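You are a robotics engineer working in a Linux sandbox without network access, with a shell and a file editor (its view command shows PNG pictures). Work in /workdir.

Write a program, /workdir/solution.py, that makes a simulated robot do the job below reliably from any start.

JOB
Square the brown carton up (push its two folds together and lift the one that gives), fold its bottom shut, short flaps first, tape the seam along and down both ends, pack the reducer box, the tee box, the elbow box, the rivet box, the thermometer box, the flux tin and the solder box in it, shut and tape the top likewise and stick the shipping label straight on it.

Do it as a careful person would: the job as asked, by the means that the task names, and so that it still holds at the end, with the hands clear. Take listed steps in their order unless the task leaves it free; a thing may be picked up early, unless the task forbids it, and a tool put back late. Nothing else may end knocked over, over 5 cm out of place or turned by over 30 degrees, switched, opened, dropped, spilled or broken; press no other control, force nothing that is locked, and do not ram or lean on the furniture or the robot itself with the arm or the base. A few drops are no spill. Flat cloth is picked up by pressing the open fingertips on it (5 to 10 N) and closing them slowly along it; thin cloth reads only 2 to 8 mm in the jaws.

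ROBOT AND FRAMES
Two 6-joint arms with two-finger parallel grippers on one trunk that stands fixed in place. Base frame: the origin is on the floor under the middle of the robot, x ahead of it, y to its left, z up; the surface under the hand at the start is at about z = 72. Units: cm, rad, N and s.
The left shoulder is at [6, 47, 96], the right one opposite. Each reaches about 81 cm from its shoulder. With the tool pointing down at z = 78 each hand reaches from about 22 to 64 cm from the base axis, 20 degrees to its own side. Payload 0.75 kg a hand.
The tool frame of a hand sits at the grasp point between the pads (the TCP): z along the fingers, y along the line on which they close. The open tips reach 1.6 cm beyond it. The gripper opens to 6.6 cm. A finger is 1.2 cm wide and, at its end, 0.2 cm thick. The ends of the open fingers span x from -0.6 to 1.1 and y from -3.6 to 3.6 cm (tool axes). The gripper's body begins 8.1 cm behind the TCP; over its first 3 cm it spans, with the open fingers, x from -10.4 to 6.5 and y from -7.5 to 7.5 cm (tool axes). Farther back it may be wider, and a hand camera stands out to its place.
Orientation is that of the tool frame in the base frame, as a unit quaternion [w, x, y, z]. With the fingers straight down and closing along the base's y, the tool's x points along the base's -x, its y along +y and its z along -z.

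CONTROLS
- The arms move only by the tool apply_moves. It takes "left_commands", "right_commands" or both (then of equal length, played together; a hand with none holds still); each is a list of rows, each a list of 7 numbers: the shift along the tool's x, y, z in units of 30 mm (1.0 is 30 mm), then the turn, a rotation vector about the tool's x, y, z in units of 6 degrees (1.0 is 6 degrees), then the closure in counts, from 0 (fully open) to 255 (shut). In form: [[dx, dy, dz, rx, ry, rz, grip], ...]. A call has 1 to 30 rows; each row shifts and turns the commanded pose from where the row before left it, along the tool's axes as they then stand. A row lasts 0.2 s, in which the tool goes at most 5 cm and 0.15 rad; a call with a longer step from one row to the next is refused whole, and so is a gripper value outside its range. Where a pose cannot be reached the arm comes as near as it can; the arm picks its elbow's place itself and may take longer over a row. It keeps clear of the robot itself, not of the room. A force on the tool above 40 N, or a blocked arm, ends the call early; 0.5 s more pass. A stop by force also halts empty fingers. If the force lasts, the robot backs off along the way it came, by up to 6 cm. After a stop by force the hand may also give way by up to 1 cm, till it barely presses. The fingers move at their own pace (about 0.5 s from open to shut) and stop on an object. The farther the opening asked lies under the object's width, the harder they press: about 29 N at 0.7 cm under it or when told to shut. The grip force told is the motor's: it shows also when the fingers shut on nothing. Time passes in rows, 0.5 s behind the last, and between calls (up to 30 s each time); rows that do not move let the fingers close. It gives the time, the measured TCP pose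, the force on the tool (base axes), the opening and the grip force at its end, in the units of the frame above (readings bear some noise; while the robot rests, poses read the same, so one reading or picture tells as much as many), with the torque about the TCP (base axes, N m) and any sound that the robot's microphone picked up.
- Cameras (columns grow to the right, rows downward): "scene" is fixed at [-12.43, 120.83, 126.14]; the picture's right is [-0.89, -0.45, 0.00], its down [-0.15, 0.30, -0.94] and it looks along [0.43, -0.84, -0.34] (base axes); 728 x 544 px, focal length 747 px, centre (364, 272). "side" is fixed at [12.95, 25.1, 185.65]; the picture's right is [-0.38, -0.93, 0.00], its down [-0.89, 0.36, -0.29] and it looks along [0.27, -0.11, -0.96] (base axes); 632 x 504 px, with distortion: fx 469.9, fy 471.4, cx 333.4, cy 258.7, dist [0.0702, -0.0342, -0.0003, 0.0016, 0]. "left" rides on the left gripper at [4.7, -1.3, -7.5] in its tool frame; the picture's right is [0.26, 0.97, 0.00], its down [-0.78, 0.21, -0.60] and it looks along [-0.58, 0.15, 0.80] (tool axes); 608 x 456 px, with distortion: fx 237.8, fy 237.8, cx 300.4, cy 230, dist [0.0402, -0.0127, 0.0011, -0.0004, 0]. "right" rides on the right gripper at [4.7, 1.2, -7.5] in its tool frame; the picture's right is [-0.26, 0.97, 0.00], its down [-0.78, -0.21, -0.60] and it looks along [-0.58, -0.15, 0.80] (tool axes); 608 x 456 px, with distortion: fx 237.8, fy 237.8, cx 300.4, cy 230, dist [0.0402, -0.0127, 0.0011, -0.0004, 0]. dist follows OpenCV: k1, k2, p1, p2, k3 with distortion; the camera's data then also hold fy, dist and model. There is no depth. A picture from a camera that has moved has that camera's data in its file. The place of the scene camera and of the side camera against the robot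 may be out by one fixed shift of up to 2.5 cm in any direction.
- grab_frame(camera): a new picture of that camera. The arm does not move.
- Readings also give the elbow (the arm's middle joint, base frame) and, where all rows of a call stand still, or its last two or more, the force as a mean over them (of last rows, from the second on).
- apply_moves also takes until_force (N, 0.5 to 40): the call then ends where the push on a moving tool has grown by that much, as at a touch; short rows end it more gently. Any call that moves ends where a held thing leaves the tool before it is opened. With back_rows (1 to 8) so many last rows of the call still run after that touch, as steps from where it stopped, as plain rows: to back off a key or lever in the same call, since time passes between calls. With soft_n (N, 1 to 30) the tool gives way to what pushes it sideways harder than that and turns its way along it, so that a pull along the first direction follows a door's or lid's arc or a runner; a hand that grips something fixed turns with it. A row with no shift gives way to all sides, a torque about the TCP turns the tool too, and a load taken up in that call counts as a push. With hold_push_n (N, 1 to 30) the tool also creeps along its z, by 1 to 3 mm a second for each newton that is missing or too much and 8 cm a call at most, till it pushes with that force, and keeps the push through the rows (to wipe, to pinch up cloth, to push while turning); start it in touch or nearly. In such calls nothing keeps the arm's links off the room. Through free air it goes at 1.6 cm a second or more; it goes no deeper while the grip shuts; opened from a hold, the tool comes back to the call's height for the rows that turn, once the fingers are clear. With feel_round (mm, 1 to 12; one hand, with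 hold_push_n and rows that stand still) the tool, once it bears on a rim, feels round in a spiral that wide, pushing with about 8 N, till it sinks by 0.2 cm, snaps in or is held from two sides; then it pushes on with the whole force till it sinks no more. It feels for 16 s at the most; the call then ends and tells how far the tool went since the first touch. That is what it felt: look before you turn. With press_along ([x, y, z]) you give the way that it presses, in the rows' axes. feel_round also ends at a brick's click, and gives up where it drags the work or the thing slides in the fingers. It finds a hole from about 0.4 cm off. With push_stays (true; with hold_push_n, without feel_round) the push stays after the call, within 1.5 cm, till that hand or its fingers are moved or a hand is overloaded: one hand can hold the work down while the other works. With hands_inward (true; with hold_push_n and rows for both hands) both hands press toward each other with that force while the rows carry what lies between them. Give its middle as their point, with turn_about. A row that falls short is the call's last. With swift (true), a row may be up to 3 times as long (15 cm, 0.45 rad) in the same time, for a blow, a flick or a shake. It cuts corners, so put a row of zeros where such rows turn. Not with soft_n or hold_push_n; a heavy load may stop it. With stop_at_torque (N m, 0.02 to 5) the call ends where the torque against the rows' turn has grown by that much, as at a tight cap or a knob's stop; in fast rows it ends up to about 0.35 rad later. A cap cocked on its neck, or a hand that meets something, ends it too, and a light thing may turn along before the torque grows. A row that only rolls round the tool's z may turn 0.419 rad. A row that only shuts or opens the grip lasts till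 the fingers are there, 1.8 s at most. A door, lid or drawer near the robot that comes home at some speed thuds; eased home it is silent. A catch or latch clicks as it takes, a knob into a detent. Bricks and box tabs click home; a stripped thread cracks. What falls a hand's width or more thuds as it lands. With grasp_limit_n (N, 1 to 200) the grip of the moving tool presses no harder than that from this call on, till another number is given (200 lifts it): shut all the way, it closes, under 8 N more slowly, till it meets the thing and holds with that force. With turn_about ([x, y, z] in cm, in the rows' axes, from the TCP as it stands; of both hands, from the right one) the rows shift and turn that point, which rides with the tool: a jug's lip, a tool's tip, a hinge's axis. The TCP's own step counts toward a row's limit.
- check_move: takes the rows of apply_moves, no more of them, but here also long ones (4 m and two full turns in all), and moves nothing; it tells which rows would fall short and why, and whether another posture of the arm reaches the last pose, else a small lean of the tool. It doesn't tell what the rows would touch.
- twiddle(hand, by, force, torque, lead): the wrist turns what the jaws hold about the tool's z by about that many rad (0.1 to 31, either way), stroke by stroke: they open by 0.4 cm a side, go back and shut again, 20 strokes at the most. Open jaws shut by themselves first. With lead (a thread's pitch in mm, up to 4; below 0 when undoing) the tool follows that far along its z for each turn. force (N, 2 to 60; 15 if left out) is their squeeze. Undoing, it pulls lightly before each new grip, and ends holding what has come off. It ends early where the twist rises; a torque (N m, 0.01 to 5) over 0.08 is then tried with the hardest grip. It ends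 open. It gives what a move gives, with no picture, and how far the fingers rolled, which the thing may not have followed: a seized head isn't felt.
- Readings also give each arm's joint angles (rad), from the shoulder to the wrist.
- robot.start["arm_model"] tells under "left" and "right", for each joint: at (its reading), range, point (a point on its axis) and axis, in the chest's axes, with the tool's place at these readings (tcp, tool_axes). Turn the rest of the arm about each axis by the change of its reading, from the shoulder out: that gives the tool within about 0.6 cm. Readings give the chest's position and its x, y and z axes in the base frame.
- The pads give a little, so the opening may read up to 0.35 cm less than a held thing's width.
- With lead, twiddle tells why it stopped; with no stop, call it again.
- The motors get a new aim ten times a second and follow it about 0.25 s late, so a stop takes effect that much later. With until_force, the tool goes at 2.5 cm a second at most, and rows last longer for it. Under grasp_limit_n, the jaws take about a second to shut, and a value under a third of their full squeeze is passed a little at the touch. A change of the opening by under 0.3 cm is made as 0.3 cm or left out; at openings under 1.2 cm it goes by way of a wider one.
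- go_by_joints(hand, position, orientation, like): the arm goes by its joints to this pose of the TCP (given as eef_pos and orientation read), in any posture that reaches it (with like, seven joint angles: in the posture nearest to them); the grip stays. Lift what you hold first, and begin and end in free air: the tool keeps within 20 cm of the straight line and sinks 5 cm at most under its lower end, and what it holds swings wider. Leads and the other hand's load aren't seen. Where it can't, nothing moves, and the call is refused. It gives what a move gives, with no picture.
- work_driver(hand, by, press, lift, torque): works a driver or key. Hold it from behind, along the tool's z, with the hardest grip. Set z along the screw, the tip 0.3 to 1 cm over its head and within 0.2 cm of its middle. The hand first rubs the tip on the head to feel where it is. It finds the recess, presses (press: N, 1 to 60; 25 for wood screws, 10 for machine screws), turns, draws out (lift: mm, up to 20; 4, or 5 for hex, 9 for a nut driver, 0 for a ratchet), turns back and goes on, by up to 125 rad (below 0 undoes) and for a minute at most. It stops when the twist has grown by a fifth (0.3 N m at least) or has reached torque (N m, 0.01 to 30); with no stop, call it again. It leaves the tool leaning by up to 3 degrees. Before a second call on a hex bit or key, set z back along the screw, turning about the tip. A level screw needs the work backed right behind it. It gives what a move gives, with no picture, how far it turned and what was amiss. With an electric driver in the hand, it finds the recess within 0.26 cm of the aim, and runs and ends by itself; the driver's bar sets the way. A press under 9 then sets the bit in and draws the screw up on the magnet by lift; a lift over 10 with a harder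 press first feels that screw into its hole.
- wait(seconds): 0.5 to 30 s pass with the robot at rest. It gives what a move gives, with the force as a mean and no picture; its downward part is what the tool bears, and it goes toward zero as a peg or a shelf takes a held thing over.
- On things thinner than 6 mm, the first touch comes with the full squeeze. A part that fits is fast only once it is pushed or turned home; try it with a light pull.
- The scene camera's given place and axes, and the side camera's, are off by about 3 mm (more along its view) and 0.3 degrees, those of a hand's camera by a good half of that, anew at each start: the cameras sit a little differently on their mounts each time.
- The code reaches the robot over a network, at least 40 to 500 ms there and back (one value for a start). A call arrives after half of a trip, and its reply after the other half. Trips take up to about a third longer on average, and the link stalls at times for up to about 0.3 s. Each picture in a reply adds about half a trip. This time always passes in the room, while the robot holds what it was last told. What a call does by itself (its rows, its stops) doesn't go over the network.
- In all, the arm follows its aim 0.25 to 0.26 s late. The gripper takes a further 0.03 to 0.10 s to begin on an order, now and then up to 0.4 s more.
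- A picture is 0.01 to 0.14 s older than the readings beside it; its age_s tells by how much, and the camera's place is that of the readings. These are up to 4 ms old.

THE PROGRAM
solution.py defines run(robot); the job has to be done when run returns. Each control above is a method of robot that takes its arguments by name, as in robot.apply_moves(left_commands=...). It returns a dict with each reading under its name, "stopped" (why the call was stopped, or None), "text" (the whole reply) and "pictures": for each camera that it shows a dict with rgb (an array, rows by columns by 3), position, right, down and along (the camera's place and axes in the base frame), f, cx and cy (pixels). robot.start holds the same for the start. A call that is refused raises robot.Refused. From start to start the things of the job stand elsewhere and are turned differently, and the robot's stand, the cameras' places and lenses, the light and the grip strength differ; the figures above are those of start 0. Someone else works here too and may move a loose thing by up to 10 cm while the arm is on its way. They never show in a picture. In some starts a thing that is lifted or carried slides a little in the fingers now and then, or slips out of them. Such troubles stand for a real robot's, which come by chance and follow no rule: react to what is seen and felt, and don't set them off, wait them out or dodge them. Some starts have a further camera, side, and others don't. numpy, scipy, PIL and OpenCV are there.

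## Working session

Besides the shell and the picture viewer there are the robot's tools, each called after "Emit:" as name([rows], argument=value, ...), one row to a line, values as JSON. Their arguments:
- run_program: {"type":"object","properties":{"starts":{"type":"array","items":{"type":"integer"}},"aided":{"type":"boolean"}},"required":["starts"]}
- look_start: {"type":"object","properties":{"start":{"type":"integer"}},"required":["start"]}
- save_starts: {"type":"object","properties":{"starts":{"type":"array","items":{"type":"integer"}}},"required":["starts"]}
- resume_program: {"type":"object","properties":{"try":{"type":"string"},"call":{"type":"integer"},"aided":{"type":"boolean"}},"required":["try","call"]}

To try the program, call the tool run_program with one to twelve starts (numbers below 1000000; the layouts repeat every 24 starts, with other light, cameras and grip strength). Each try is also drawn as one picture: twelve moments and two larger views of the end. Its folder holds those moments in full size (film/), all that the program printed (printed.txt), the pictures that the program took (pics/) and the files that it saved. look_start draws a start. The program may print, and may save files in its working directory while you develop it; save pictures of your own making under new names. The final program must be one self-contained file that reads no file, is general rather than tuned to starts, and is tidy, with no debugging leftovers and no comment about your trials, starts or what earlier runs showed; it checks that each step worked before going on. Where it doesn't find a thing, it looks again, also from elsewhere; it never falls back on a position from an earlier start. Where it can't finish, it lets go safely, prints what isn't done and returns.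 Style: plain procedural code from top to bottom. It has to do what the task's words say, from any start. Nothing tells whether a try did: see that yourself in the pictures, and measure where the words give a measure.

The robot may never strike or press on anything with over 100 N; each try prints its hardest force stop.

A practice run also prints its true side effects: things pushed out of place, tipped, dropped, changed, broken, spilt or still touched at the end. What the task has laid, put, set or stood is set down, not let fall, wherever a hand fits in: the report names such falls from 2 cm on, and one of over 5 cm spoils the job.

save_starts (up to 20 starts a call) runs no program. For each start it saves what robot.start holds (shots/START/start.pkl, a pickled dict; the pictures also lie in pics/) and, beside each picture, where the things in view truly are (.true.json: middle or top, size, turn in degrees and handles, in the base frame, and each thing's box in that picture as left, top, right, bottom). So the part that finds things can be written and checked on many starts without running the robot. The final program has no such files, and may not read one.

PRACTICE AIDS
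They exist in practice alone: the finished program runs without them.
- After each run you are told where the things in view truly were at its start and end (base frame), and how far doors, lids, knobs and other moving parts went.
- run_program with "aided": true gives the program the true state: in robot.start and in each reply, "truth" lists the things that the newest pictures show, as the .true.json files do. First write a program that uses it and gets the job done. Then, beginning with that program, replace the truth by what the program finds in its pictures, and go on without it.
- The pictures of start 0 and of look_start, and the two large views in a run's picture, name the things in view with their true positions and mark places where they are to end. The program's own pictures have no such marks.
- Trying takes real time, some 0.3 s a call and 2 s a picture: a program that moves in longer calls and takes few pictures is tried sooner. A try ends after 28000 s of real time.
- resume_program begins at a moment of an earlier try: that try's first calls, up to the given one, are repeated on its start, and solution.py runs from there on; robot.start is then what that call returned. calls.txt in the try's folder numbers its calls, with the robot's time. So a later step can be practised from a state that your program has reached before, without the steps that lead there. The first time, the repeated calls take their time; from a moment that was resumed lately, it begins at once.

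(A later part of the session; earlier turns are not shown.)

```bash
cd /workdir; cat dev/src/55_things.py dev/src/80_tape.py
```

```text
# ---------------------------------------------------------------- finding the things

# The carton is 24 x 17 inside. Its pose is that of its middle, with the azimuth of its seam toward the left end.
HALF_LENGTH, HALF_WIDTH, HALF_HEIGHT, FLAP, CARD = 12.0, 8.5, 5.05, 8.5, 0.35
# A stance: the turn about the seam, the length below the walls, the middle's z and the angle at the left fold.
Stance = namedtuple("Stance", "tilt skirt height fold", defaults=(90,))
LYING = Stance(-90, FLAP, TABLE + HALF_WIDTH + CARD)
BOTTOM_UP = Stance(0, FLAP, TABLE + FLAP + HALF_HEIGHT)
HALF_TURNED = Stance(-90, CARD, TABLE + HALF_WIDTH + CARD)
UPRIGHT = Stance(0, CARD, TABLE + CARD + HALF_HEIGHT)
FLAP_SIDES = ((X, HALF_LENGTH, HALF_WIDTH, CARD), (-X, HALF_LENGTH, HALF_WIDTH, CARD),
              (-Y, HALF_WIDTH, HALF_LENGTH, 0), (Y, HALF_WIDTH, HALF_LENGTH, 0))  # left, right, back, front


def carton_faces(stance, angles):
    """The four walls, then the four upper flaps folded in by these angles."""
    walls, flaps = [], []
    for (out, far, half, lower), angle in zip(FLAP_SIDES, angles):
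        along = np.cross(Z, out)
        walls.append((out * (far + CARD) - along * (half + 0.2) + (HALF_HEIGHT - lower) * Z,
                      2 * (half + 0.2) * along, (lower - 2 * HALF_HEIGHT - stance.skirt) * Z))
        hinge = out * far + (HALF_HEIGHT - lower) * Z + 0.25 * (out * cos(angle) + Z * sin(angle))
        flaps.append((hinge - along * (half - 0.1), 2 * (half - 0.1) * along, FLAP * (Z * cos(angle) - out * sin(angle))))
    shear = np.column_stack([X, Y, sin(stance.fold) * Z - cos(stance.fold) * X])
    axes, middle = shear @ turn(X, stance.tilt), (TABLE + CARD) * Z + shear[:, 2] * (stance.height - TABLE - CARD)
    return [(axes @ o + middle, axes @ u, axes @ v) for o, u, v in walls + flaps]


def carton_parts(stance, angles, choices, eye):
    """The edges in sight of the walls, and of each flap at each of the angles that it may have."""
    faces = carton_faces(stance, angles)
    walls = [edge for o, u, v in faces[:4] for edge in (line(o, o + v), line(o + v, o + u + v))]
    parts = [[card_edges(np.vstack(walls), faces, eye)]]
    for i, choice in enumerate(choices):
        parts.append([])
        for angle in choice:
            o, u, v = carton_faces(stance, [angle] * 4)[4 + i]
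            edges = [line(o, o + v), line(o + u, o + u + v), line(o + v, o + u + v)]
            hinge = [line(faces[i][0], faces[i][0] + faces[i][1])]
            broad = abs(unit(np.cross(u, v)) @ unit(o + u / 2 - eye)) > 0.15
            covered = i < 2 and min(angles[2:]) > 80
            edges = hinge if covered else edges + hinge * int(angle > 22 and broad)
            parts[-1].append(card_edges(np.vstack(edges), faces[:4 + i] + faces[5 + i:] + [(o, u, v)], eye))
    return parts


def cut_edge_angle(views, stance, pose, side, least, most):
    """A flap's angle, from where the zigzag of its cut edge shows."""
    def zigzag(angle):
        o, u, v = carton_faces(stance, [angle] * 4)[4 + side]
        points = placed(line(o + v, o + u + v, 0.5)[:, :3], pose)
        return sum(np.percentile(np.nan_to_num(sample(view.grain, project(view, points))), 35) for view in views)
    return max(np.arange(least, most + 1, 2.0), key=zigzag)


def fit_carton(views, stance, pose, flaps, reach=3.0):
    """The carton's pose, its flaps' angles and the share of its edges seen.

    Each flap is given by its angle, or by the least and the greatest that it may have.
    """
    for view in views:
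        view.background = S.background
    choices = [np.arange(f[0], f[1] + 1, 4.0) if np.ndim(f) else [f] for f in flaps]
    angles = [np.mean(f) for f in flaps]
    for reach, swing, step in ((reach, 3 * reach, 0.4 + reach / 30), (1, 3, 0.25), (0.3, 1.2, 0.1)):
        pose, chosen, share = search(views, lambda eye: carton_parts(stance, angles, choices, eye), pose, reach, swing, step)
        angles = [choice[k] for choice, k in zip(choices, chosen[1:])]
        if step < 0.5:
            choices = [a + span(4, 2) if len(choice) > 1 else choice for a, choice in zip(angles, choices)]
    angles[2:] = [cut_edge_angle(views, stance, pose, side, *flaps[side]) if np.ndim(flaps[side]) else flaps[side] for side in (2, 3)]
    return pose, angles, share


# Colours as light, warmth and green, measured from those of the table or of the boards.
FROM_WOOD = [("blue", -0.1, -0.87, 0.1), ("green", -0.15, -0.42, 0.28), ("yellow", -0.03, 0.4, 0.23),
             ("red", -0.05, 0.15, -0.2), ("red", -0.45, 0.55, -0.45), ("white", 0.33, -0.38, 0.02),
             ("orange", -0.15, 0.5, 0.02), ("brown", 0, 0, 0.02), ("brown", -0.45, 0.05, 0.02)]
FROM_BOARD = [("black", -0.05, 0.02, -0.06), ("black", -0.35, 0.02, -0.06), ("black", -0.8, 0, -0.05),
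              ("board", 0.05, 0, 0), ("board", -0.25, 0, 0.01)]
ITEMS = {"reducer box": ("blue", 7.2, 4.6, 4.0), "tee box": ("green", 7.0, 4.4, 3.2),
         "elbow box": ("yellow", 6.6, 4.2, 2.8), "rivet box": ("red", 5.2, 3.6, 2.6),
         "thermometer box": ("white", 7.4, 4.4, 3.0), "flux tin": ("orange", 4.4, 4.4, 2.8),
         "solder box": ("black", 4.8, 4.4, 3.6)}


def coloured(view, colour):
    """1 where the picture has this colour or one of these, and NaN where the robot is in the way."""
    known = [(name, ground[view.camera] + values) for ground, colours in ((S.wood, FROM_WOOD), (S.board, FROM_BOARD))
             for name, *values in colours]
    if view.nearest is None:
        image = np.dstack([view.light, view.warmth, view.green])
        view.nearest = np.argmin([(((image - np.float32(values)) * np.float32([1, 1, 3])) ** 2).sum(2) for _, values in known], 0)
    return np.where(robot_in(view), np.float32("nan"), np.float32([name in colour for name, _ in known])[view.nearest])


def without_print(view, image):
    """The image of a colour with its gaps of the width of letters filled."""
    width = int(1.1 * view.picture["f"] / (view.t[2] - TABLE)) // 2 * 2 + 1
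    white = cv2.dilate(coloured(view, "white"), np.ones((3, 3))) > 0
    return np.where(white & np.isfinite(image), cv2.morphologyEx(np.nan_to_num(image), cv2.MORPH_CLOSE, np.ones((width, width))), image)


def patches_of(colour, views, height):
    """A map of how much each place looks like the top of a small thing of this colour and height."""
    images = {id(view): without_print(view, coloured(view, colour)) for view in views}
    top, foot = (from_above(views, lambda view: images[id(view)], BOARD + up) for up in (height - 0.2, 0.3))
    large = cv2.morphologyEx(np.nan_to_num(top, nan=1), cv2.MORPH_OPEN, cv2.getStructuringElement(cv2.MORPH_ELLIPSE, (21, 21)))
    return np.nan_to_num(top - large) * (0.55 + 0.45 * np.nan_to_num(foot, nan=1))


def near(place, reach):
    return np.linalg.norm(MAP[..., :2] - place[:2], axis=-1) < reach


def is_round(name, size):
    return name == "flux tin" and size[0] == size[1]


def item_edges(name, size, level, eye):
    length, width, height = size
    if is_round(name, size):
        return ring((0, 0, level + height), width / 2, 0.3)
    faces = block_faces((-length / 2, -width / 2, level), (length / 2, width / 2, level + height))
    return in_sight(rims(faces, 0.4), faces, eye)


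def find_item(name, size, views, place, reach):
    """The pose of an item within reach of a place, and how surely it is there (1 is sure)."""
    length, width, height = size
    likeness = patches_of(ITEMS[name][0], views, height)
    if name == "flux tin":  # its lid shines as pale as the table
        likeness = np.maximum(likeness, 0.7 * patches_of(("orange", "brown"), views, height))
    swing, quarters = (0, [0]) if is_round(name, size) else (45 if length - width < 1 else 15, [0, 90])
    allowed, fits = near(place, reach), [(place, 0)]
    for _ in range(3):
        rough, score = find_rectangle(likeness, (length, width), range(0, 180, 6), allowed, 1.2)
        if score < 0.1 or fits[-1][1] > 1.1:
            break
        allowed = allowed & ~near(rough, 4)
        for quarter in quarters:
            pose, share = locate(views, partial(item_edges, name, size, level_at(rough)), rough + (0, 0, quarter), 1.2, swing)
            fits.append((pose, 2 * np.sqrt(score * max(share, 0))))
            note("   found", name, size, pose, round(score, 2), round(share, 2))  #D
    return max(fits, key=lambda fit: fit[1])


# The gun's own axes run along its handle to the roller, toward its roll, and along the roller.
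ROLLER, ROLL, HANDLE = vec(14.2, -5.1, 0), vec(3.8, 0.9, 0), vec(-9.15, -1.8, 0)
GUN_LIES = BOARD + 2.9


def gun_edges(eye):
    handle = [line(vec(-15, side, GUN_LIES + 1.5), vec(-4, side, GUN_LIES + 1.5), 0.5) for side in (-2.9, -0.7)]
    return np.vstack([ring(ROLL + (GUN_LIES + 2.6) * Z, radius, 0.5) for radius in (5.35, 3.3)] + handle)


def find_gun(views, place, reach):
    """The pose of the tape gun lying on its side within reach of a place, or None."""
    red = from_above(views, partial(coloured, colour="red"), GUN_LIES + 1)
    pose, score = find_rectangle(red, (12, 2.6), range(-60, 75, 4), near(place[:2] + HANDLE[:2], reach), 1.2)
    if score < 0.4:
        return None
    pose[:2] = placed(-HANDLE, pose)[:2]
    pose, share = locate(views, gun_edges, pose, 2.1, 8)
    note("   found gun", pose, round(score, 2), round(share, 2))  #D
    return pose if share > 0.3 else None


LABEL_SIZE, LABEL_LIES = vec(11.4, 7.6), BOARD + 7.5


def find_label(views, place, reach, height):
    """The pose of the label at this height within reach of a place, or None."""
    white = from_above(views, partial(coloured, colour="white"), height)
    pose, score = find_rectangle(white, LABEL_SIZE, place[2] + span(48, 4), near(place, reach), 1.0)
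    if score < 0.3:
        return None
    edges = rims(block_faces((*-LABEL_SIZE / 2, height - 1), (*LABEL_SIZE / 2, height))[:1], 0.5)
    pose, share = locate(views, lambda eye: edges, pose, 1.2, 6)
    note("   found label", pose, round(score, 2), round(share, 2))  #D
    return pose if share > 0.3 else None


# ---------------------------------------------------------------- taping

GRIP_AT, GRIP_AXES, GUN_MIDDLE, GUN_WEIGHT = vec(-4.8, -1.8, -0.4), np.diag([1.0, -1, -1]), vec(3.1, -0.5, 0), 4.6
WALL = HALF_LENGTH + CARD + 1.15  # how far from the carton's middle the roller is on an end wall
GUN_LOAD = [np.sort([GRIP_AXES @ (corner - GRIP_AT) for corner in part], 0) for part in GUN_PARTS]
HANDLE_HULL = (grid([-14.95, -2.15], [-2.45, -1.15], [-1.4, 1.4])[:, None]
               + [0.45 * unit(v) for v in grid(*[(-1, 0, 1)] * 3) if v.any()]).reshape(-1, 3)


def gun_in_hand(seat):
    """The gun's place and axes in the tool's, as it has pivoted, twisted and slid two ways in the fingers."""
    R = turn(Y, seat[0]) @ turn(Z, seat[1]) @ GRIP_AXES
    return Aim(vec(seat[2], 0, seat[3]) - R @ GRIP_AT, R)


def holding_gun(origin, axes, weight=4, force=NO_FORCE):
    """The right hand's aim that brings the gun to a pose, with a force at its roller."""
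    gun = gun_in_hand(S.seat)
    R = axes @ gun.R.T
    p = origin - R @ gun.p
    torque = np.cross(origin + axes @ ROLLER - p, force) + np.cross(origin + axes @ GUN_MIDDLE - p, weight * Z)
    return Aim(p, R, 0, np.r_[force + weight * Z, torque / 100])


def rolled_over(pose, swing, share, up=0):
    """The gun on its way from its side onto its roller, which stays on the board so that the gun can't droop."""
    late = max(0, share - 0.12) / 0.88
    axes = turn(Z, pose[2] + swing * late) @ turn(Y, 40 * late) @ turn(X, 90 * share)
    corner = axes @ (ROLLER - 2.9 * Z)
    origin = placed(ROLLER + 3 * min(1, late / 0.35) * Y, pose) - corner + (BOARD + 1.15 * norm(axes[2, :2]) + up) * Z
    aim = holding_gun(origin, axes, 4 if up else 2.5)
    return aim._replace(push=aim.push * (1, 1, 1, 0, 0, 0))


def at_roller(x, z, pitch, forward=0, upward=0, y=0):
    """The gun's roller at a place along the seam, with its handle raised by the pitch."""
    along = -X * cos(pitch) - Z * sin(pitch)
    axes = np.column_stack([along, np.cross(Y, along), Y])
    return on_carton(holding_gun(vec(x, y, z) - axes @ ROLLER, axes, force=vec(forward, 0, upward)))


def gun_point(point):
    """A point of the held gun, in the axes of the carton."""
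    hand, gun = measured("right"), gun_in_hand(S.seat)
    return in_carton(hand.p + hand.R @ (gun.p + gun.R @ point))


def feel_twist():
    """Tells how far the gun's handle has twisted in the fingers from how far it has forced them apart."""
    S.seat[1] = S.last_wall * np.interp(opening_of("right") - S.snug, (0.01, 0.04, 0.19, 0.55, 1.0), (0, 3, 9, 20, 30))


def see_grip():
    """Finds from the outline of its red handle how the gun sits in the fingers."""
    view, hand = look("right"), measured("right")
    red = np.clip((-0.04 - view.green) / 0.1, 0, 1) * (view.light > 3) - 0.5

    def handle(seat):
        gun = gun_in_hand(seat)
        return silhouette(view, hand.p + (gun.p + HANDLE_HULL @ gun.R.T) @ hand.R.T)

    seat = climb(lambda seat: (handle(seat) * red).sum() - 20 * norm(seat / vec(20, 5, 1, 1)) ** 2, np.zeros(4), vec(-6, 4, 0.6, 0.6))
    check(np.average(red, weights=handle(seat)) > 0.25, "the tape gun is not in the hand")
    S.seat = seat * vec(0.6, 0, 1.4, 0)  # the outline overstates the pivot and understates the slide
    feel_twist()
    compare_grip(seat)  #D


def across_seam(view, image, places, reach):
    """The image along lines across the seam, in steps of 1 mm; each place is an x and a z in the carton's axes."""
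    top = on_carton(Aim(0 * Z, np.eye(3)))
    points = np.array([vec(x, 0, z) + np.outer(span(reach, 0.1), Y) for x, z in places])
    return np.nan_to_num(sample(image, project(view, top.p + points @ top.R.T)))


def see_roller_on_seam():
    """Sights along the seam with the left hand's camera, and corrects the roller's place across it."""
    view, roller = look("left"), gun_point(ROLLER)
    light = np.median(across_seam(view, view.light, [(x, CARD) for x in np.arange(-6, 0, 0.4)], 2.4), 0)
    seam = span(2, 0.1)[np.argmax(np.minimum(light[:-8], light[8:]) - light[4:-4])]
    warmth = np.percentile(across_seam(view, view.warmth, [(roller[0] + 1, roller[2] + dz) for dz in span(1, 0.2)], 9), 65, 0)
    contrast = np.convolve(warmth, np.r_[[-0.1] * 5, [0] * 3, [1 / 45] * 45, [0] * 3, [-0.1] * 5], "valid")
    off = span(6, 0.1)[contrast.argmax()] - seam
    note("   sight seam", round(seam, 1), "off", round(off, 1), "model", roller, "contrast", round(contrast.max(), 2))  #D
    check(contrast.max() > 0.3, "the tape gun's roller is not over the seam")
    S.seat[3] -= off - roller[1]
    return off


def take_gun():
    """Takes the tape gun by its handle and stands it up."""
    def way(pose, swing):
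        grasp = rolled_over(pose, swing, 0)
        grasp = Aim(grasp.p, turn(heading(pose[2]), 11) @ grasp.R, 5.5)
        return ([backed(grasp, 10), backed(grasp, 4), grasp] + [rolled_over(pose, swing, share) for share in np.linspace(0.15, 0.85, 7)]
                + [rolled_over(pose, swing, 1, up) for up in (3, 10)] + [at_roller(-21, 3, 85)])

    def merit(pose, swing):
        aims = way(pose, swing) + seam
        blocks = blocks_of(["label feeder"]) + carton_blocks(S.carton, S.flaps)
        free = room(hand_points("right", 2.2, GUN_LOAD), aims[3:-4], blocks).min()
        return min(ease("right", aims), 0.15) + 0.1 * min(free, 2) - 0.001 * abs(swing + 30)

    S.seat, S.last_wall = np.zeros(4), -1
    seam = [at_roller(-WALL, -4.5, 120), at_roller(10, 1.3, 85), at_roller(WALL, -4.5, 15)]
    if S.failures:
        seen = find_gun(overview(), (S.things["tape board"] + S.carton) / 2, 40)
        check(seen is not None, "the tape gun is not to be seen")
        S.things["tape gun"] = seen
    for _ in range(3):
        pose = S.things["tape gun"]
        swing = max(range(-50, 11, 10), key=lambda swing: merit(pose, swing))
        note("   swing", swing, round(merit(pose, swing), 2))  #D
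        travel("right", *way(pose, swing), *seam)
        seen = find_gun(overview() + [look("right")], pose, 14)
        check(seen is not None, "the tape gun is not to be seen")
        S.things["tape gun"] = seen
        compare_gun(seen)  #D
        if norm((seen - pose) * vec(1, 1, 0.2)) < 1.5:
            break
    aims = way(seen, swing)
    move(free=True, right=aims[1])
    move(step=1.5, right=aims[2])
    settle("right")
    set_fingers("right", 0)
    check(1.7 < opening_of("right") < 2.6, "the fingers have missed the tape gun's handle")
    S.snug = opening_of("right")
    S.arm["right"].load, S.arm["right"].put_back = GUN_LOAD, partial(put_gun_back, S.things.pop("tape gun"), swing)
    move(step=2, spin=0.1, right=aims[3:-1])
    move(step=3, spin=0.1, right=aims[-1])
    S.snug = min(S.snug, opening_of("right"))


def put_gun_back(pose, swing):
    """Takes the gun round the carton's near side and lays it down where it was."""
    x, y, z = gun_point(ROLLER)
    if abs(y) < 12 and z < 2:
        aside = shifted(aimed("right"), 2.5 * np.sign(x) * (z < 0) * heading(S.carton[2]))
        move(step=1.5, right=[aside, shifted(aside, (3 - z) * Z)])
    if abs(y) < 12:
        move(step=3, spin=0.1, right=[at_roller(x, 3, 85, y=14), at_roller(min(x, -12), 3, 85, y=14)])
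    see_grip()
    move(step=3, spin=0.1, right=[rolled_over(pose, swing, 1, 12), rolled_over(pose, swing, 0.85, 3)])
    S.seat[1] = 0  # the handle twists back once the roller rests on the board
    move(step=2, spin=0.1, right=[rolled_over(pose, swing, share) for share in np.linspace(0.85, 0.13, 7)])
    check(measured("right").p[2] < GUN_LIES + 3, "the tape gun does not come down on its board")
    move(rest=3, right=Aim(*aimed("right")[:2], 4.5))
    S.arm["right"].load, S.arm["right"].put_back, S.things["tape gun"] = [], None, pose
    move(right=backed(aimed("right"), 12))


def on_both_flaps(height, force=0):
    return on_carton(tips_at(vec(7.5, 0, height), leaning(180, 25), OPEN, -force * Z))


def beside_seam(height, force=0):
    return on_carton(corner_at(vec(-3, -5.8, height), leaning(120, 30), 3, -force * Z))


def roll(loose, *way, step=0.5, rest=0):
    """Takes the roller along a way; `loose` marks the axes in which nothing holds it, so that its error is corrected."""
    dx, dy, dz = S.lead
    move(step=step, rest=rest, right=[at_roller(x + dx, z + dz, *more, y=dy) for x, z, *more in way])
    S.lead = S.lead + 0.8 * np.clip(vec(way[-1][0], 0, way[-1][1]) - gun_point(ROLLER), -1.5, 1.5) * loose
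    feel_twist()
    note("   roller", vec(*way[-1]), gun_point(ROLLER), "lead", S.lead, "twist", round(S.seat[1], 1), "wall", round(wall_force(), 1))  #D
    return gun_point(ROLLER)


def wall_force():
    """The force along the seam on the roller, from the wrist's torque that the gun's weight does not account for."""
    grip, torque = gun_point(GRIP_AT), 100 * measured("right").R[:, 2] @ S.reply["right_wrist_torque"]
    return (torque - GUN_WEIGHT * (grip - gun_point(GUN_MIDDLE))[0]) / (grip - gun_point(ROLLER))[2]


def roll_on_wall(side, heights, pitches):
    """Rolls the tape onto the far (-1) or near (1) end wall with a steady force. Returns where the wall was felt."""
    roll(X + Y + Z, (side * (WALL + 2), heights[0], pitches[0]), step=1.5)
    S.last_wall, push, felt, twist = side, 3 - side, [], 0
    S.heard.clear()
    for z, pitch in zip(heights, pitches):
        for _ in range(10):
            place = roll(Y + Z, (side * WALL, z, pitch, -side * push), rest=1)
            lacking = 5.2 - side * wall_force()
            push += np.clip(lacking, -2, 2.5)
            check(side * place[0] > WALL - 3 and abs(S.seat[1]) < 28, "the roller finds no hold on the end wall")
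            felt += [place[0]] * int(lacking < 2.5)
            yielded, twist = S.seat[1] - twist, S.seat[1]
            S.seat[1] += 0.6 * yielded * (abs(twist) < 14)  # the handle goes on twisting till it lies against the fingers
            if lacking < 0.6 and abs(place[2] - z) < 0.6:
                break
        probe()  #D
    check(felt and "rip" in S.heard, "the tape does not take on the end wall")
    return np.mean(felt)


def start_tape():
    """Starts the tape on the far end wall and brings it over the edge. Returns how far the carton was off along the seam."""
    S.lead = np.zeros(3)
    roll(X + Y + Z, (-WALL - 2.5, 2.5, 105), step=2)
    see_grip()
    see_roller_on_seam()
    off = np.clip(roll_on_wall(-1, np.linspace(-4.3, -1.3, 4), [114] * 4) + WALL, -1.5, 1.5)
    S.seat[1] = 0
    roll(Y, (off - WALL - 0.7, -1.3, 112))
    roll(Y, (off - WALL - 0.5, 2, 105), (off - 10.3, 2.5, 85), step=1.2)
    see_grip()
    for _ in range(4):
        place = roll(X + Y + Z, (off - 10.3, 2.5, 85))
        if abs(see_roller_on_seam()) < 0.6 and abs(place[0] - off + 10.3) < 0.6:
            break
    return off


def finish_tape():
    """Takes the tape down the near end wall, with the handle as low as the robot's body allows, and cuts it."""
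    heights = np.linspace(-1, -4.3, 4)
    pitches = np.interp(on_carton(Aim(0 * Z, np.eye(3))).p[2] + heights, (77.5, 81.5), (39, 24))
    roll(Y, (gun_point(ROLLER)[0], 3, 80), (WALL + 1, 3, pitches[0]), (WALL + 2, 2, pitches[0]), step=1.2)
    roll_on_wall(1, heights, pitches)
    S.heard.clear()
    for pitch in (46, 53, 58):
        if "snap" not in S.heard:
            roll(Y + Z, (WALL, -4.5, pitch, -2))
    roll(Y, (WALL + 3, -4.5, 55), (WALL + 3, 3.5, 55), (WALL + 3, 3.5, 85), step=1.5)


def run_tape():
    """Holds the long flaps shut with the left hand and runs the gun along the seam."""
    travel("left", on_both_flaps(8), on_both_flaps(0), beside_seam(3))
    confirm_carton()
    move(free=True, left=on_both_flaps(7))
    move(step=1, left=[on_both_flaps(5.3), on_both_flaps(3, 8), on_both_flaps(0.7, 16), on_both_flaps(0.6, 20)])
    check(tips_of("left")[2] < 1.5, "the long flaps do not close")
    see_carton(90, 90, 90, 90)
    off = start_tape()
    S.heard.clear()
    roll(Y, (off - 10.3, 1.35, 85, 0, -12), rest=1)
    for x in (-7, -3):
        roll(X + Y, (off + x, 1.35, 85, 0.5, -12), step=0.7)
    check("rip" in S.heard and "snap" not in S.heard, "the tape does not run off the roll")
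    move(step=1.5, left=[on_both_flaps(0.6), on_both_flaps(5), on_carton(tips_at(vec(9, -11, 5), leaning(150, 25)))])
    for x in (3, 8, 10.3):
        roll(X + Y, (off + x, 1.35, 85, 0.5, -12), step=0.8)
    probe()  #D
    move(step=2.5, free=True, left=beside_seam(4))
    move(step=1, left=[beside_seam(0.2), beside_seam(0.2, 15)])
    finish_tape()
    move(left=[beside_seam(0.2), beside_seam(5), shifted(beside_seam(5), vec(0, 22, 8))])


def seam_is_taped():
    """Whether each hand's camera sees tape on its half of the seam and down its end wall."""
    travel("right", on_carton(Aim(vec(-22, 7, 2), leaning(-35, 20), OPEN)))
    travel("left", on_carton(Aim(vec(22, -7, 4), leaning(145, 20), OPEN)))
    see_carton(88, 88, (42, 90), (42, 90))
    contrasts = []
    for hand in HANDS:
        places = [(x, CARD) for x in (0, 3.5, 7, 10.5)] + [(HALF_LENGTH + CARD, z) for z in (-1.2, -2.4, -3.6)]
        view = look(hand)
        warmth = across_seam(view, view.warmth, np.multiply(places, (-MIRROR[hand], 1)), 6.5)
        contrasts += list(np.median(warmth[:, 52:79], 1) - np.percentile(np.c_[warmth[:, :22], warmth[:, -22:]], 75, 1))
    note("   TAPE", np.round(100 * np.array(contrasts)).reshape(2, -1))  #D
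    if np.max(np.reshape(contrasts, (2, -1))[:, :4]) > 0.3:
        S.flaps = [90] * 4
    return min(contrasts) > 0.2


def tape_seam():
    if not (S.failures and seam_is_taped()):
        take_gun()
        run_tape()
        S.arm["right"].put_back()
        check(seam_is_taped(), "the tape does not lie all along the seam and down both ends")
```

```bash
cd /workdir; cat dev/src/90_label.py; cat dev/stancebench.py dev/ed.py dev/drystubs.py dev/dry2.py
```

```text
# ---------------------------------------------------------------- the label

LABEL_PINCH, LABEL_PLACE = vec(-4.2, 1, 0), vec(0, 4, CARD)


def pinching_label(azimuth):
    """The axes of a hand that pinches a corner of a label whose length runs toward the azimuth."""
    return turn(Z, azimuth) @ turn(Y, 15) @ leaning(-30, 90, 90)


def at_feeder(pose, back, up, opening=None):
    return tips_at(placed(LABEL_PINCH + vec(-back, 0, LABEL_LIES + 0.2 + up), pose), pinching_label(pose[2]), opening)


def laying(forward, up, opening=None):
    return on_carton(tips_at(LABEL_PLACE + LABEL_PINCH + vec(forward, 0, up), pinching_label(0), opening))


def dabbing(place, up, force=0):
    return on_carton(tips_at(place + up * Z, leaning(180, 20), 4, -force * Z))


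def label_on_carton():
    """Where the label lies on the carton, and how far it is askew; None if it isn't there."""
    see_carton()
    height = on_carton(Aim(LABEL_PLACE, np.eye(3))).p[2]
    pose = find_label([S.view], S.carton, 12, height)
    return None if pose is None else (in_carton(vec(*pose[:2], height)), pose[2] - S.carton[2])


def take_label():
    """Draws the label from its feeder and brings it over the carton."""
    pose = S.things["label feeder"]
    for _ in range(3):
        travel("right", at_feeder(pose, 5, 9, 2.5), at_feeder(pose, 0, 0), at_feeder(pose, 10, 14), laying(1.3, 10), laying(0, 1.3))
        seen = find_label(overview(), pose, 14, LABEL_LIES)
        check(seen is not None, "the label is not to be seen")
        astray, pose = norm(seen[:2] - pose[:2]), seen
        S.things["label feeder"] = pose
        if astray < 1.5:
            break
    move(step=2, free=True, right=at_feeder(pose, 5, 0))
    settle("right")
    move(step=1, right=at_feeder(pose, 0, 0))
    set_fingers("right", 0)
    move(step=1.5, right=[at_feeder(pose, 3, 2), at_feeder(pose, 10, 6)])
    move(step=3, free=True, right=[at_feeder(pose, 10, 14), laying(1.3, 10)])
    see_carton()
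    check(find_label([S.view], pose, 2, LABEL_LIES) is None, "the label has stayed on its feeder")


def lay_label():
    """Lays the label on the near flap beside the seam, where the left hand holds it while the right lets go."""
    move(step=2, free=True, right=laying(1.3, 6.5))
    settle("right")
    peek("right", "side"); true_label()  #D
    move(step=0.6, right=[laying(1.3, 5), laying(0.6, 3), laying(0.1, 1.4)])
    place = LABEL_PLACE + X
    travel("left", dabbing(place, 7), dabbing(place, 0), dabbing(place - 6 * X, 0))
    move(free=True, left=dabbing(place, 2))
    move(step=0.7, left=[dabbing(place, 0), dabbing(place, 0, 10)])
    move(rest=2, right=laying(0, 1.2, 1))
    move(step=0.8, right=[backed(laying(0, 1.2), 3), shifted(backed(laying(0, 1.2), 6), 3 * Z)])
    park("right")


def press_label_on(middle):
    for x in (-2, -4.8, 4.8):
        place = middle + x * X
        move(step=1.2, left=[shifted(aimed("left"), 0 * Z), shifted(aimed("left"), 2 * Z), dabbing(place, 2),
                             dabbing(place, 0), dabbing(place, 0, 10)])
    move(left=[dabbing(place, 0), dabbing(place, 8)])
    park("left")


def stick_label():
    lying = S.failures and label_on_carton()
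    if lying:
        travel("left", dabbing(lying[0], 4), dabbing(lying[0] - 5 * X, 0), dabbing(lying[0] + 5 * X, 0))
        press_label_on(lying[0])
    else:
        take_label()
        lay_label()
        press_label_on(LABEL_PLACE)
    lying = label_on_carton()
    peek("scene"); true_label(); note("   label seen", lying)  #D
    check(lying, "the label is not on the carton")
    print(f"The label lies {abs(lying[1]):.0f} degrees off the carton's edges.")
import sys,os,re
os.environ['OMP_NUM_THREADS']='1'
exec(open('/workdir/dev/env.py').read())
def note(*a): pass
ims=[]
for d in sorted(glob.glob('/workdir/runs/0[78][0-9]_start*')):
    if not os.path.exists(d+'/log.txt'): continue
    cp=0; seen=set()
    for l in open(d+'/log.txt'):
        m=re.match(r'CHECKPOINT (\d+)',l)
        if m: cp=int(m[1])
        m=re.match(r'\[(\d+)\] SEEN (\S+) \[(.*?)\] \[(.*?)\] (\S+) moved \[.*?\] err \[(.*?)\] z (\S+)',l)
        if m and cp in(6,7,8) and os.path.exists(f'{d}/v/{int(m[1]):03d}_side.pkl'):
            p,a,e=[np.array(m[k].split(),float) for k in (3,4,6)]; z=round(float(m[7]))
            if (z,m[2].split(':')[0]) in seen or abs(e[0])>7 or m[2].startswith('push_round:1459'): continue
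            seen.add((z,m[2].split(':')[0]))
            v,T,_=load_view(f'{d}/v/{int(m[1]):03d}_side.pkl'); true=p-e
            if z==81: true[:2]-=4.1*heading(true[2]+90)[:2]*-1
            G=grid(span(9,0.5),span(6,0.25),[90]).reshape(37,49,3)
            L,W=[sample(np.where(robot_in(v),np.float32('nan'),im),project(v,placed(G,true))) for im in (v.light,v.warmth)]
            w=np.nanmedian(W,0); tape=np.convolve(w,np.r_[[-1/12]*6,[0]*4,[1/13]*13,[0]*4,[-1/12]*6],'valid').max()
            print(d[-11:],m[1],m[2].split(':')[0],z,'light %.2f spread %.2f tape %.2f'%(np.nanmedian(L)-S.wood['side'][0],np.nanpercentile(L,90)-np.nanpercentile(L,10),tape))
            ims.append(cropat(v,v.picture['rgb'],vec(*true[:2],88),100,100))
mont(ims[:60],10,150)
def edit(f,*pairs):
    f=f if '/' in f else '/workdir/dev/src/'+[n for n in __import__('os').listdir('/workdir/dev/src') if n.startswith(f)][0]
    s=open(f).read()
    for a,b in zip(pairs[::2],pairs[1::2]):
        if isinstance(a,tuple):
            i=s.index(a[0]); j=s.index(a[1],i+1) if a[1] else len(s); s=s[:i]+b+s[j:]
        else:
            assert s.count(a)==1,(s.count(a),a)
            s=s.replace(a,b,1)
    open(f,'w').write(s)
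import os
_FAIL=set(os.environ.get('FAIL','').split('|'))-{''}; _done=set()
def _check(c,m):
    if not c and 'way' in m: g.note('   TROUBLE',m)
    for k in _FAIL:
        if k in str(m) and (k,str(m)) not in _done: _done.add((k,str(m))); raise G['Trouble'](m)
class _V: warmth=None
_P={}
def _find_item(name,size,views,place,reach): return _P.setdefault(name,place.copy()).copy(),(1.2 if tuple(size)==tuple(g.ITEMS[name][1:]) else 0.5)
def _see_tube():
    S.robot.grab_frame(camera='side')
    if S.stance: S.flaps=[55,0,0,0]
    return bool(S.stance)
_lab=[0]
def _loc():
    _lab[0]+=1
    return (g.LABEL_PLACE,0.0)
G.update(look=lambda c:(S.robot.grab_frame(camera=c),_V)[1],find_gun=lambda v,p,r:S.things.get('tape gun',p).copy(),find_label=lambda v,p,r,h:p.copy(),find_item=_find_item,see_grip=lambda:None,see_roller_on_seam=lambda:0,
    across_seam=lambda v,i,p,r:np.zeros((len(p),131)),check=_check,see_tube=_see_tube,label_on_carton=_loc)
S.view=_V
_ob=G['opening_of']; G['opening_of']=lambda h:max(_ob(h),4.0) if (g.callers().startswith('pack') or S.arm[h].put_back) else _ob(h)
_sv=G['STEPS'][0][1]
def _survey():
    _sv(); _P.update({k:S.things[k].copy() for k in g.ITEMS})
G['STEPS'][0]=(G['STEPS'][0][0],_survey)
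def _see_carton(*f):
    S.robot.grab_frame(camera='side'); f=f or S.flaps; new=[]
    for a,old in zip(f,S.flaps):
        new.append(float(a) if not np.ndim(a) else (float(np.clip(old,*a)) if S.failures else max(50.0,a[0]+1) if a[1]>55 else float(np.mean(a))))
    S.flaps=new
G['see_carton']=_see_carton
G['fit_carton']=lambda v,st,p,f,r=3:(p.copy(),[float(np.mean(a)) for a in f],0.5+0.4*((st!=S.stance)^(r>10)))

G['wall_force']=lambda:5.2*np.sign(g.gun_point(g.ROLLER)[0])
def _ft(): S.seat[1]=S.last_wall*float(os.environ.get('TW',17))*(g.gun_point(g.ROLLER)[2]<0.2)
G['feel_twist']=_ft
# dry2.py layouts... : runs solution.py (dev build) on a perfect kinematic robot; prints warnings
import sys,os,pickle,numpy as np,time,collections
D=f'/tmp/dry{os.getpid()}'; os.makedirs(D,exist_ok=True); os.chdir(D)
L=pickle.load(open('/workdir/dev/layouts.pkl','rb')); GUNS=pickle.load(open('/workdir/dev/guns.pkl','rb'))
def one(n):
    open('log.txt','w').close(); G={}; exec(compile(open(os.environ.get('SOL','/workdir/solution.py')).read(),'solution.py','exec'),G); g=type('g',(),{})(); vars(g).update(G); S=g.S; g.DEV.dry=True
    r0=pickle.load(open(f'/workdir/shots/{n}/start.pkl','rb')); T=L[n]
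    class Fake:
        class Refused(Exception): pass
        def __init__(s): s.q={h:g.joints_in(r0,h) for h in g.HANDS}; s.g={h:0 for h in g.HANDS}; s.t=0; s.start=s.read()
        def read(s):
            r=dict(clock=s.t,stopped=None,text='heard: rip snap\n'*(s.t>0)*0,pictures={c:{} for c in('side','scene','left','right')})
            for h in s.q:
                r[h+'_joint angles']=np.insert(S.arm[h].q if s.t else s.q[h],2,0); r[h+'_opening']=max(6.6*(1-s.g[h]/255),getattr(S,'dry_width',0.3)); r[h+'_grasp_force']=0; r[h+'_eef_pos']=np.zeros(3); r[h+'_wrist_force']=[0,0,0]
            return r
        def apply_moves(s,**k):
            for h in s.q:
                if k.get(h+'_commands'): s.g[h]=k[h+'_commands'][-1][6]; m=len(k[h+'_commands'])
            s.t+=0.2*m+0.7; return s.read()
        def go_by_joints(s,hand,position,orientation,like):
            S.arm[hand].q=np.delete(like,2); s.t+=4; g.note('   HOP',g.callers(),hand); return s.read()
        def grab_frame(s,camera): s.t+=2; return {}
    def survey():
        P=lambda k,d=0:g.vec(*T[k]['centre'][:2],T[k]['yaw']+d)
        S.things={k:P(k) for k in g.ITEMS}; c=P('brown carton'); S.things['carton']=g.vec(*g.placed((8.5,0,0),c)[:2],c[2])
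        a,b=S.things['reducer box'],S.things['solder box']; yaw=g.azimuth_of(a-b)-90; S.things['order board']=g.vec(*g.placed((5.2,0,0),g.vec(*((a+b)/2)[:2],yaw))[:2],yaw)
        gun=g.vec(*GUNS[n][0][:2],GUNS[n][1]); S.things['tape gun']=gun; S.things['label feeder']=g.vec(*g.placed((7.2,-15.8,0),gun)[:2],gun[2]); S.things['tape board']=g.vec(*g.placed((0.23,-8.8,0),gun)[:2],gun[2]-90)
        for h in g.HANDS: g.travel(h,g.lookout(h,*g.LOOKOUTS[-1]))
    G['STEPS'][0]=(G['STEPS'][0][0],survey)
    drag=G['drag_flat_carton']
    def d(goal): drag(goal); S.things['carton']=goal.copy()
    def see_carton(*f,**k): S.robot.grab_frame(camera='side'); S.flaps=[float(np.mean(a)) for a in f or S.flaps]
    def fit_carton(v,st,p,f,r=3): return p.copy(),[float(np.mean(a)) for a in f],0.5+0.1*(st!=S.stance)
    G.update(fit_carton=fit_carton,drag_flat_carton=d,see_flat_things=lambda:None,see_carton=see_carton,report=lambda r:None,peek=lambda *c:None)
    if os.path.exists('/workdir/dev/drystubs.py'): exec(open('/workdir/dev/drystubs.py').read(),dict(G=G,g=g,S=S,T=T,np=np))
    g.DEV.T=collections.defaultdict(lambda:collections.defaultdict(float))
    f=Fake(); t0=time.time(); G['run'](f); out=[]
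    for l in open('log.txt'):
        if any(k in l for k in os.environ.get('K','CLEAR LIMIT MARGIN ROUTE SINGULAR STRETCH TROUBLE HOP BODY').split()): out.append(l.strip()[:150])
    print(f'== {n} time {f.t:.0f} cpu {time.time()-t0:.0f}',*out,sep='\n  ',flush=True)
for n in map(int,sys.argv[1:]): one(n)
```

```bash
cd /workdir; for s in 35 31; do echo == $s; awk '/CHECKPOINT 6/{f=1} f' runs/079_start$s/log.txt | grep -E "CHECKPOINT|SEEN|tipped|TROUBLE|slant" | cut -c1-190 | head -60; done; cd dev; OMP_NUM_THREADS=1 python3 stancebench.py
```

```text
== 35
CHECKPOINT 6 tip the carton onto its side call 187 cpu 35
[195] SEEN push_round:1459 [39.2 2 147.2] [90 90 90 90] 0.58 moved [-0.3 0.1 0 ] err [-0.2 0.2 0.2] z 85.6 back b=90 front b=90 left b=90 left wall=88 right b=90
[199] SEEN push_round:1464 [38.8 2.3 91 ] [90 90 90 90] 0.65 moved [-0.8 0.4 1 ] err [-0.1 0.2 -2 ] z 85.6 back b=90 front b=90 left b=90 left wall=88 right b=90
slant left (54, 45) 0.45
slant right (54, 45) 0.45
[203] SEEN carry_round:1503 [38.9 2.3 92.2] [90 90 90 90] 0.66 moved [0.1 0 1.2] err [0 0.2 -0.8] z 85.6 front b=90 left b=90 left wall=88 right b=90
tipped? [0.52, 0.54]
[209] SEEN has_tipped:1519 [45 1.9 91.3] [90 90 90 90] 0.52 moved [0 0 0] err [0.2 0.3 1.3] z 77.2 left wall=88
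TROUBLE tip the carton onto its side the carton does not tip over
tipped? [0.49, 0.58]
[220] SEEN has_tipped:1519 [45 1.9 91.2] [90 90 90 90] 0.49 moved [0 0 0]
slant left (54, 45) 0.45
slant right (54, 45) 0.45
[225] SEEN carry_round:1503 [45 1.9 91.2] [90 90 90 90] 0.51 moved [0 0 0] err [0.2 0.4 1.2] z 77.2 left b=90 left wall=88
tipped? [0.64, 0.82]
[231] SEEN has_tipped:1519 [38.7 2 89 ] [90 90 90 90] 0.64 moved [0 0 0] err [5.1 -0.4 0 ] z 80.85 left wall=88
TROUBLE tip the carton onto its side the carton does not tip over
tipped? [0.65, 0.89]
[242] SEEN has_tipped:1519 [42 2 89.1] [0 0 0 0] 0.89 moved [0 0 0] err [8.4 -0.4 0.1] z 80.9 left b=90 left wall=88
CHECKPOINT 7 stand it on its bottom call 241 cpu 41
slant left (54, 55) 0.42
slant right (54, 45) 0.45
[247] SEEN carry_round:1503 [42 2 89.1] [0 0 0 0] 0.85 moved [0 0 0] err [8.4 -0.4 0.1] z 80.9 left b=90 left wall=88 right b=90
tipped? [0.67, 0.48]
[253] SEEN has_tipped:1519 [36.3 4.9 90.2] [0 0 0 0] 0.48 moved [0 0 0] err [-0 0.2 -0.8] z 85.6 left b=90 left wall=88 right b=90
CHECKPOINT 8 spread the top flaps call 252 cpu 43
[260] SEEN spread_long_flaps:2017 [36.5 4.9 91.6] [0 0 0 0] 0.51 moved [0.1 0 1.4] err [0.1 0.2 0.6] z 85.6 back b=90 front b=90 left b=90 left wall=88 right b=90
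CHECKPOINT 9 pack the reducer box call 264 cpu 44
[267] SEEN pack:2116 [39 4.9 91.2] [0 0 -10 -10] 0.46 moved [2.5 0 -0.4] err [1.3 0.2 -0.8] z 85.6 left wall=88
TROUBLE pack the reducer box stopped in row 9 (left hand): the force on the tool passed its limit at 40 N (the readings are from after the stop); the commanded pose is now the measured one c
[284] SEEN pack:2110 [37.5 2.6 95.2] [0 0 -10 -10] 0.39 moved [-1.5 -2.4 4 ] err [-2.4 0.1 0.2] z 85.6 left b=90 left wall=88
[289] SEEN pack:2116 [37.5 2.6 95.2] [0 0 -10 -10] 0.39 moved [0 0 0] err [-2.4 0.1 0.2] z 85.6 left wall=88
TROUBLE pack the reducer box stopped in row 9 (left hand): the force on the tool passed its limit at 40 N (the readings are from after the stop); the commanded pose is now the measured one c
[306] SEEN pack:2110 [44.4 0.9 95.6] [0 0 -10 -10] 0.44 moved [6.9 -1.7 0.4] err [1.6 0.4 -0.4] z 85.6 left b=90 left wall=88
[311] SEEN pack:2116 [44.4 0.9 95.4] [0 0 -10 -10] 0.46 moved [0 0 -0.2] err [1.6 0.4 -0.6] z 85.6 left wall=88
TROUBLE pack the reducer box stopped in row 10 (left hand): the force on the tool passed its limit at 40 N (the readings are from after the stop); the commanded pose is now the measured one 
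[328] SEEN pack:2110 [46.3 -1.6 97.4] [0 0 -10 -10] 0.44 moved [1.9 -2.5 2 ] err [1.7 0.3 -0.6] z 85.6 left wall=88 right b=90
[333] SEEN pack:2116 [46.2 -1.6 97.8] [0 0 -10 -10] 0.43 moved [-0.1 0 0.4] err [1.6 0.3 -0.2] z 85.6 left wall=88
TROUBLE pack the reducer box the fingers have missed the reducer box
== 31
CHECKPOINT 6 tip the carton onto its side call 239 cpu 49
[247] SEEN push_round:1459 [34.3 5.4 151.2] [90 90 90 90] 0.47 moved [-0.5 0.3 -0.4] err [0.1 -0.3 0.2] z 85.6 back b=90 front b=90 left b=90 left wall=88 right b=90
[251] SEEN push_round:1464 [36.6 4.9 99 ] [90 90 90 90] 0.63 moved [1.9 -0.2 9 ] err [0 -0.2 0 ] z 85.6 back b=90 front b=90 left b=90 left wall=88 right b=90
slant left (54, 45) 0.45
slant right (54, 45) 0.45
[255] SEEN carry_round:1503 [36.6 4.8 99.4] [90 90 90 90] 0.65 moved [0 -0.1 0.4] err [0 -0.3 0.4] z 85.6 left b=90 left wall=88 right b=90
tipped? [0.65, 0.73]
[261] SEEN has_tipped:1519 [38.5 2.8 89.6] [90 90 90 90] 0.65 moved [0 0 0] err [-4.1 0.5 -1.4] z 80.8 left b=90 left wall=88 right b=90
TROUBLE tip the carton onto its side the carton does not tip over
tipped? [0.65, 0.74]
[272] SEEN has_tipped:1519 [38.5 2.8 89.4] [90 90 90 90] 0.65 moved [0 0 0] err [-4.2 0.5 -1.6] z 80.8 left wall=88
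slant left (54, 45) 0.45
slant right (54, 45) 0.45
[277] SEEN carry_round:1503 [38.5 2.8 89.4] [90 90 90 90] 0.65 moved [0 0 0] err [-4.1 0.5 -1.6] z 80.8 left wall=88 right b=90
tipped? [0.41, 0.45]
[283] SEEN has_tipped:1519 [37.2 2.1 91.7] [90 90 90 90] 0.41 moved [0 0 0] err [-0.5 0.2 0.7] z 77.2 left t=6 left wall=88 right t=3
TROUBLE tip the carton onto its side the carton does not tip over
tipped? [0.42, 0.46]
[294] SEEN has_tipped:1519 [37.2 2 91.8] [90 90 90 90] 0.42 moved [0 0 0]
slant left (54, 45) 0.45
slant right (54, 45) 0.45
[299] SEEN carry_round:1503 [37.3 2.1 91.8] [90 90 90 90] 0.40 moved [0.1 0.1 0 ] err [-0.5 0.3 0.8] z 77.2 left t=6 left wall=88 right b=90 right t=3
tipped? [0.56, 0.75]
[305] SEEN has_tipped:1519 [39.5 2.5 90.6] [90 90 90 90] 0.56 moved [0 0 0] err [5.2 -0.1 0.6] z 80.85 left t=6 left wall=88 right t=3
TROUBLE tip the carton onto its side the carton does not tip over
tipped? [0.55, 0.76]
[316] SEEN has_tipped:1519 [42.8 2.1 90.3] [0 0 0 0] 0.76 moved [0 0 0] err [8.5 -0.4 0.3] z 80.9 left t=6 left wall=88
CHECKPOINT 7 stand it on its bottom call 315 cpu 59
slant left (54, 45) 0.45
slant right (50, 45) 0.44
[321] SEEN carry_round:1503 [42.8 2.1 90.3] [0 0 0 0] 0.75 moved [0 0 0] err [8.5 -0.4 0.3] z 80.9 left b=90 left t=6 left wall=88 right b=90 right t=3
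tipped? [0.72, 0.45]
[327] SEEN has_tipped:1519 [41.3 4.3 88.4] [0 0 0 0] 0.72 moved [0 0 0] err [8.5 -0.6 0.4] z 80.9 left b=90 left t=6 left wall=88 right b=90 right t=3
TROUBLE stand it on its bottom the carton does not tip over
tipped? [0.73, 0.44]
[338] SEEN has_tipped:1519 [41.3 4.2 88.2] [0 0 0 0] 0.73 moved [0 0 0] err [8.5 -0.7 0.2] z 80.9 left b=90 left t=6 left wall=88
slant left (54, 45) 0.45
slant right (54, 45) 0.45
[343] SEEN carry_round:1503 [41.3 4.3 88.6] [0 0 0 0] 0.70 moved [0 0.1 0.4] err [8.5 -0.6 0.6] z 80.9 left b=90 left t=6 left wall=88 right b=90 right t=3
tipped? [0.69, 0.48]
[349] SEEN has_tipped:1519 [39.6 4.3 85.1] [0 0 0 0] 0.69 moved [0 0 0] err [8.4 -1.1 0.1] z 80.9 left b=90 left t=6 left wall=88 right t=3
TROUBLE stand it on its bottom the carton does not tip over
tipped? [0.7, 0.46]
[360] SEEN has_tipped:1519 [39.6 4.3 85.5] [0 0 0 0] 0.70 moved [0 0 0] err [8.5 -1.1 0.5] z 80.9 left b=90 left t=6 left wall=88
slant left (54, 45) 0.45
slant right (54, 45) 0.45
[365] SEEN carry_round:1503 [39.7 4.4 85.9] [0 0 0 0] 0.67 moved [0.1 0.1 0.4] err [8.5 -1 0.9] z 80.9 left b=90 left t=6 left wall=88 right b=90 right t=3
tipped? [0.62, 0.54]
[371] SEEN has_tipped:1519 [37.4 4.7 88.7] [0 0 0 0] 0.54 moved [0 0 0] err [0.2 -0.3 -0.3] z 85.6 left b=90 left t=6 left wall=88 right b=90 right t=3
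CHECKPOINT 8 spread the top flaps call 370 cpu 67
[376] SEEN spread_long_flaps:2017 [37.4 4.6 88.7] [0 0 0 0] 0.49 moved [0 -0.1 0 ] err [0.2 -0.4 -0.3] z 85.6 back b=90 front b=90 left b=90 right b=90
CHECKPOINT 9 pack the reducer box call 382 cpu 68
[385] SEEN pack:2116 [33.5 5.9 87.5] [0 0 -10 -10] 0.38 moved [-3.9 1.3 -1.2] err [-1.4 -0.2 -1.5] z 85.6 left wall=88
TROUBLE pack the reducer box stopped in row 8 (left hand): the force on the tool passed its limit at 40 N (the readings are from after the stop); the commanded pose is now the measured one c
[402] SEEN pack:2110 [35.2 3.7 88.5] [0 0 -10 -10] 0.39 moved [1.8 -2.2 1 ] err [-1.3 -0.3 -0.5] z 85.6 left b=90 left wall=88
[407] SEEN pack:2116 [35.2 3.7 88.1] [0 0 -10 -10] 0.40 moved [0 0 -0.4] err [-1.3 -0.3 -0.9] z 85.6 left wall=88
TROUBLE pack the reducer box stopped in row 9 (left hand): the force on the tool passed its limit at 41 N (the readings are from after the stop); the commanded pose is now the measured one c
[424] SEEN pack:2110 [38 0.9 88.1] [0 0 -10 -10] 0.38 moved [2.8 -2.8 0 ] err [-0.5 -0.3 -0.9] z 85.6 left wall=88
[429] SEEN pack:2116 [38 0.9 88.1] [0 0 -10 -10] 0.37 moved [0 0 0] err [-0.6 -0.3 -0.9] z 85.6 left wall=88
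TROUBLE pack the reducer box stopped in row 9 (left hand): the force on the tool passed its limit at 40 N (the readings are from after the stop); the commanded pose is now the measured one c
070_start15 89 turn_for_taping 86 light -0.11 spread 0.23 tape nan
070_start15 105 fold_near_flap 86 light -0.09 spread 1.11 tape 0.04
070_start16 91 turn_for_taping 86 light -0.53 spread 0.56 tape nan
078_start11 193 carry_round 86 light 0.06 spread 0.10 tape 0.10
078_start11 208 has_tipped 86 light 0.06 spread 0.12 tape 0.06
078_start16 193 carry_round 86 light 0.06 spread 0.18 tape -0.00
078_start16 200 has_tipped 81 light 0.07 spread 0.02 tape -0.00
078_start16 203 carry_round 81 light 0.07 spread 0.02 tape -0.00
078_start16 209 has_tipped 77 light -0.22 spread 0.50 tape -0.01
078_start16 215 spread_long_flaps 77 light -0.46 spread 0.38 tape nan
078_start20 188 carry_round 86 light 0.04 spread 0.19 tape 0.36
078_start20 195 has_tipped 81 light 0.07 spread 0.03 tape 0.00
078_start20 198 carry_round 81 light 0.07 spread 0.03 tape 0.00
078_start20 204 has_tipped 77 light -0.31 spread 0.65 tape -0.00
078_start20 211 spread_long_flaps 77 light -0.38 spread 0.49 tape nan
/078_start7 246 carry_round 86 light 0.02 spread 0.18 tape 0.04
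/078_start7 260 has_tipped 86 light 0.03 spread 0.21 tape 0.12
/078_start7 271 has_tipped 81 light 0.03 spread 0.03 tape 0.00
/078_start7 274 carry_round 81 light 0.04 spread 0.03 tape 0.00
/078_start7 280 has_tipped 77 light -0.33 spread 0.57 tape -0.00
/078_start7 285 spread_long_flaps 77 light -0.51 spread 0.33 tape nan
079_start27 199 push_round 86 light -0.01 spread 0.25 tape 0.46
079_start27 203 carry_round 86 light -0.00 spread 0.25 tape 0.47
079_start27 209 has_tipped 81 light 0.03 spread 0.05 tape 0.00
079_start27 212 carry_round 81 light 0.04 spread 0.05 tape 0.01
079_start27 218 has_tipped 77 light -0.35 spread 0.77 tape -0.01
079_start27 224 spread_long_flaps 77 light -0.56 spread 0.28 tape nan
079_start31 251 push_round 86 light 0.05 spread 0.26 tape 0.02
079_start31 255 carry_round 86 light 0.05 spread 0.25 tape 0.02
079_start31 261 has_tipped 81 light 0.03 spread 0.03 tape 0.00
079_start31 277 carry_round 81 light 0.03 spread 0.03 tape 0.00
079_start31 283 has_tipped 77 light -0.72 spread 0.70 tape 0.05
079_start31 299 carry_round 77 light -0.71 spread 0.70 tape 0.05
079_start31 371 has_tipped 86 light 0.05 spread 0.23 tape 0.04
079_start31 376 spread_long_flaps 86 light -0.21 spread 0.00 tape nan
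079_start35 199 push_round 86 light 0.02 spread 0.10 tape 0.14
079_start35 203 carry_round 86 light 0.02 spread 0.10 tape 0.13
079_start35 209 has_tipped 77 light -0.49 spread 0.75 tape 0.02
079_start35 225 carry_round 77 light -0.48 spread 0.76 tape 0.02
079_start35 231 has_tipped 81 light -0.01 spread 1.77 tape 0.12
079_start35 253 has_tipped 86 light 0.02 spread 0.12 tape 0.17
079_start35 260 spread_long_flaps 86 light -0.31 spread 0.15 tape nan
079_start40 208 push_round 86 light 0.06 spread 0.10 tape 0.12
079_start40 212 carry_round 86 light 0.06 spread 0.10 tape 0.11
079_start40 218 has_tipped 81 light 0.07 spread 0.03 tape 0.00
079_start40 221 carry_round 81 light 0.07 spread 0.04 tape -0.00
079_start40 227 has_tipped 77 light -0.26 spread 0.46 tape -0.00
079_start40 233 spread_long_flaps 77 light -0.48 spread 0.41 tape nan/workdir/dev/stancebench.py:21: RuntimeWarning: All-NaN slice encountered
  w=np.nanmedian(W,0); tape=np.convolve(w,np.r_[[-1/12]*6,[0]*4,[1/13]*13,[0]*4,[-1/12]*6],'valid').max()
```

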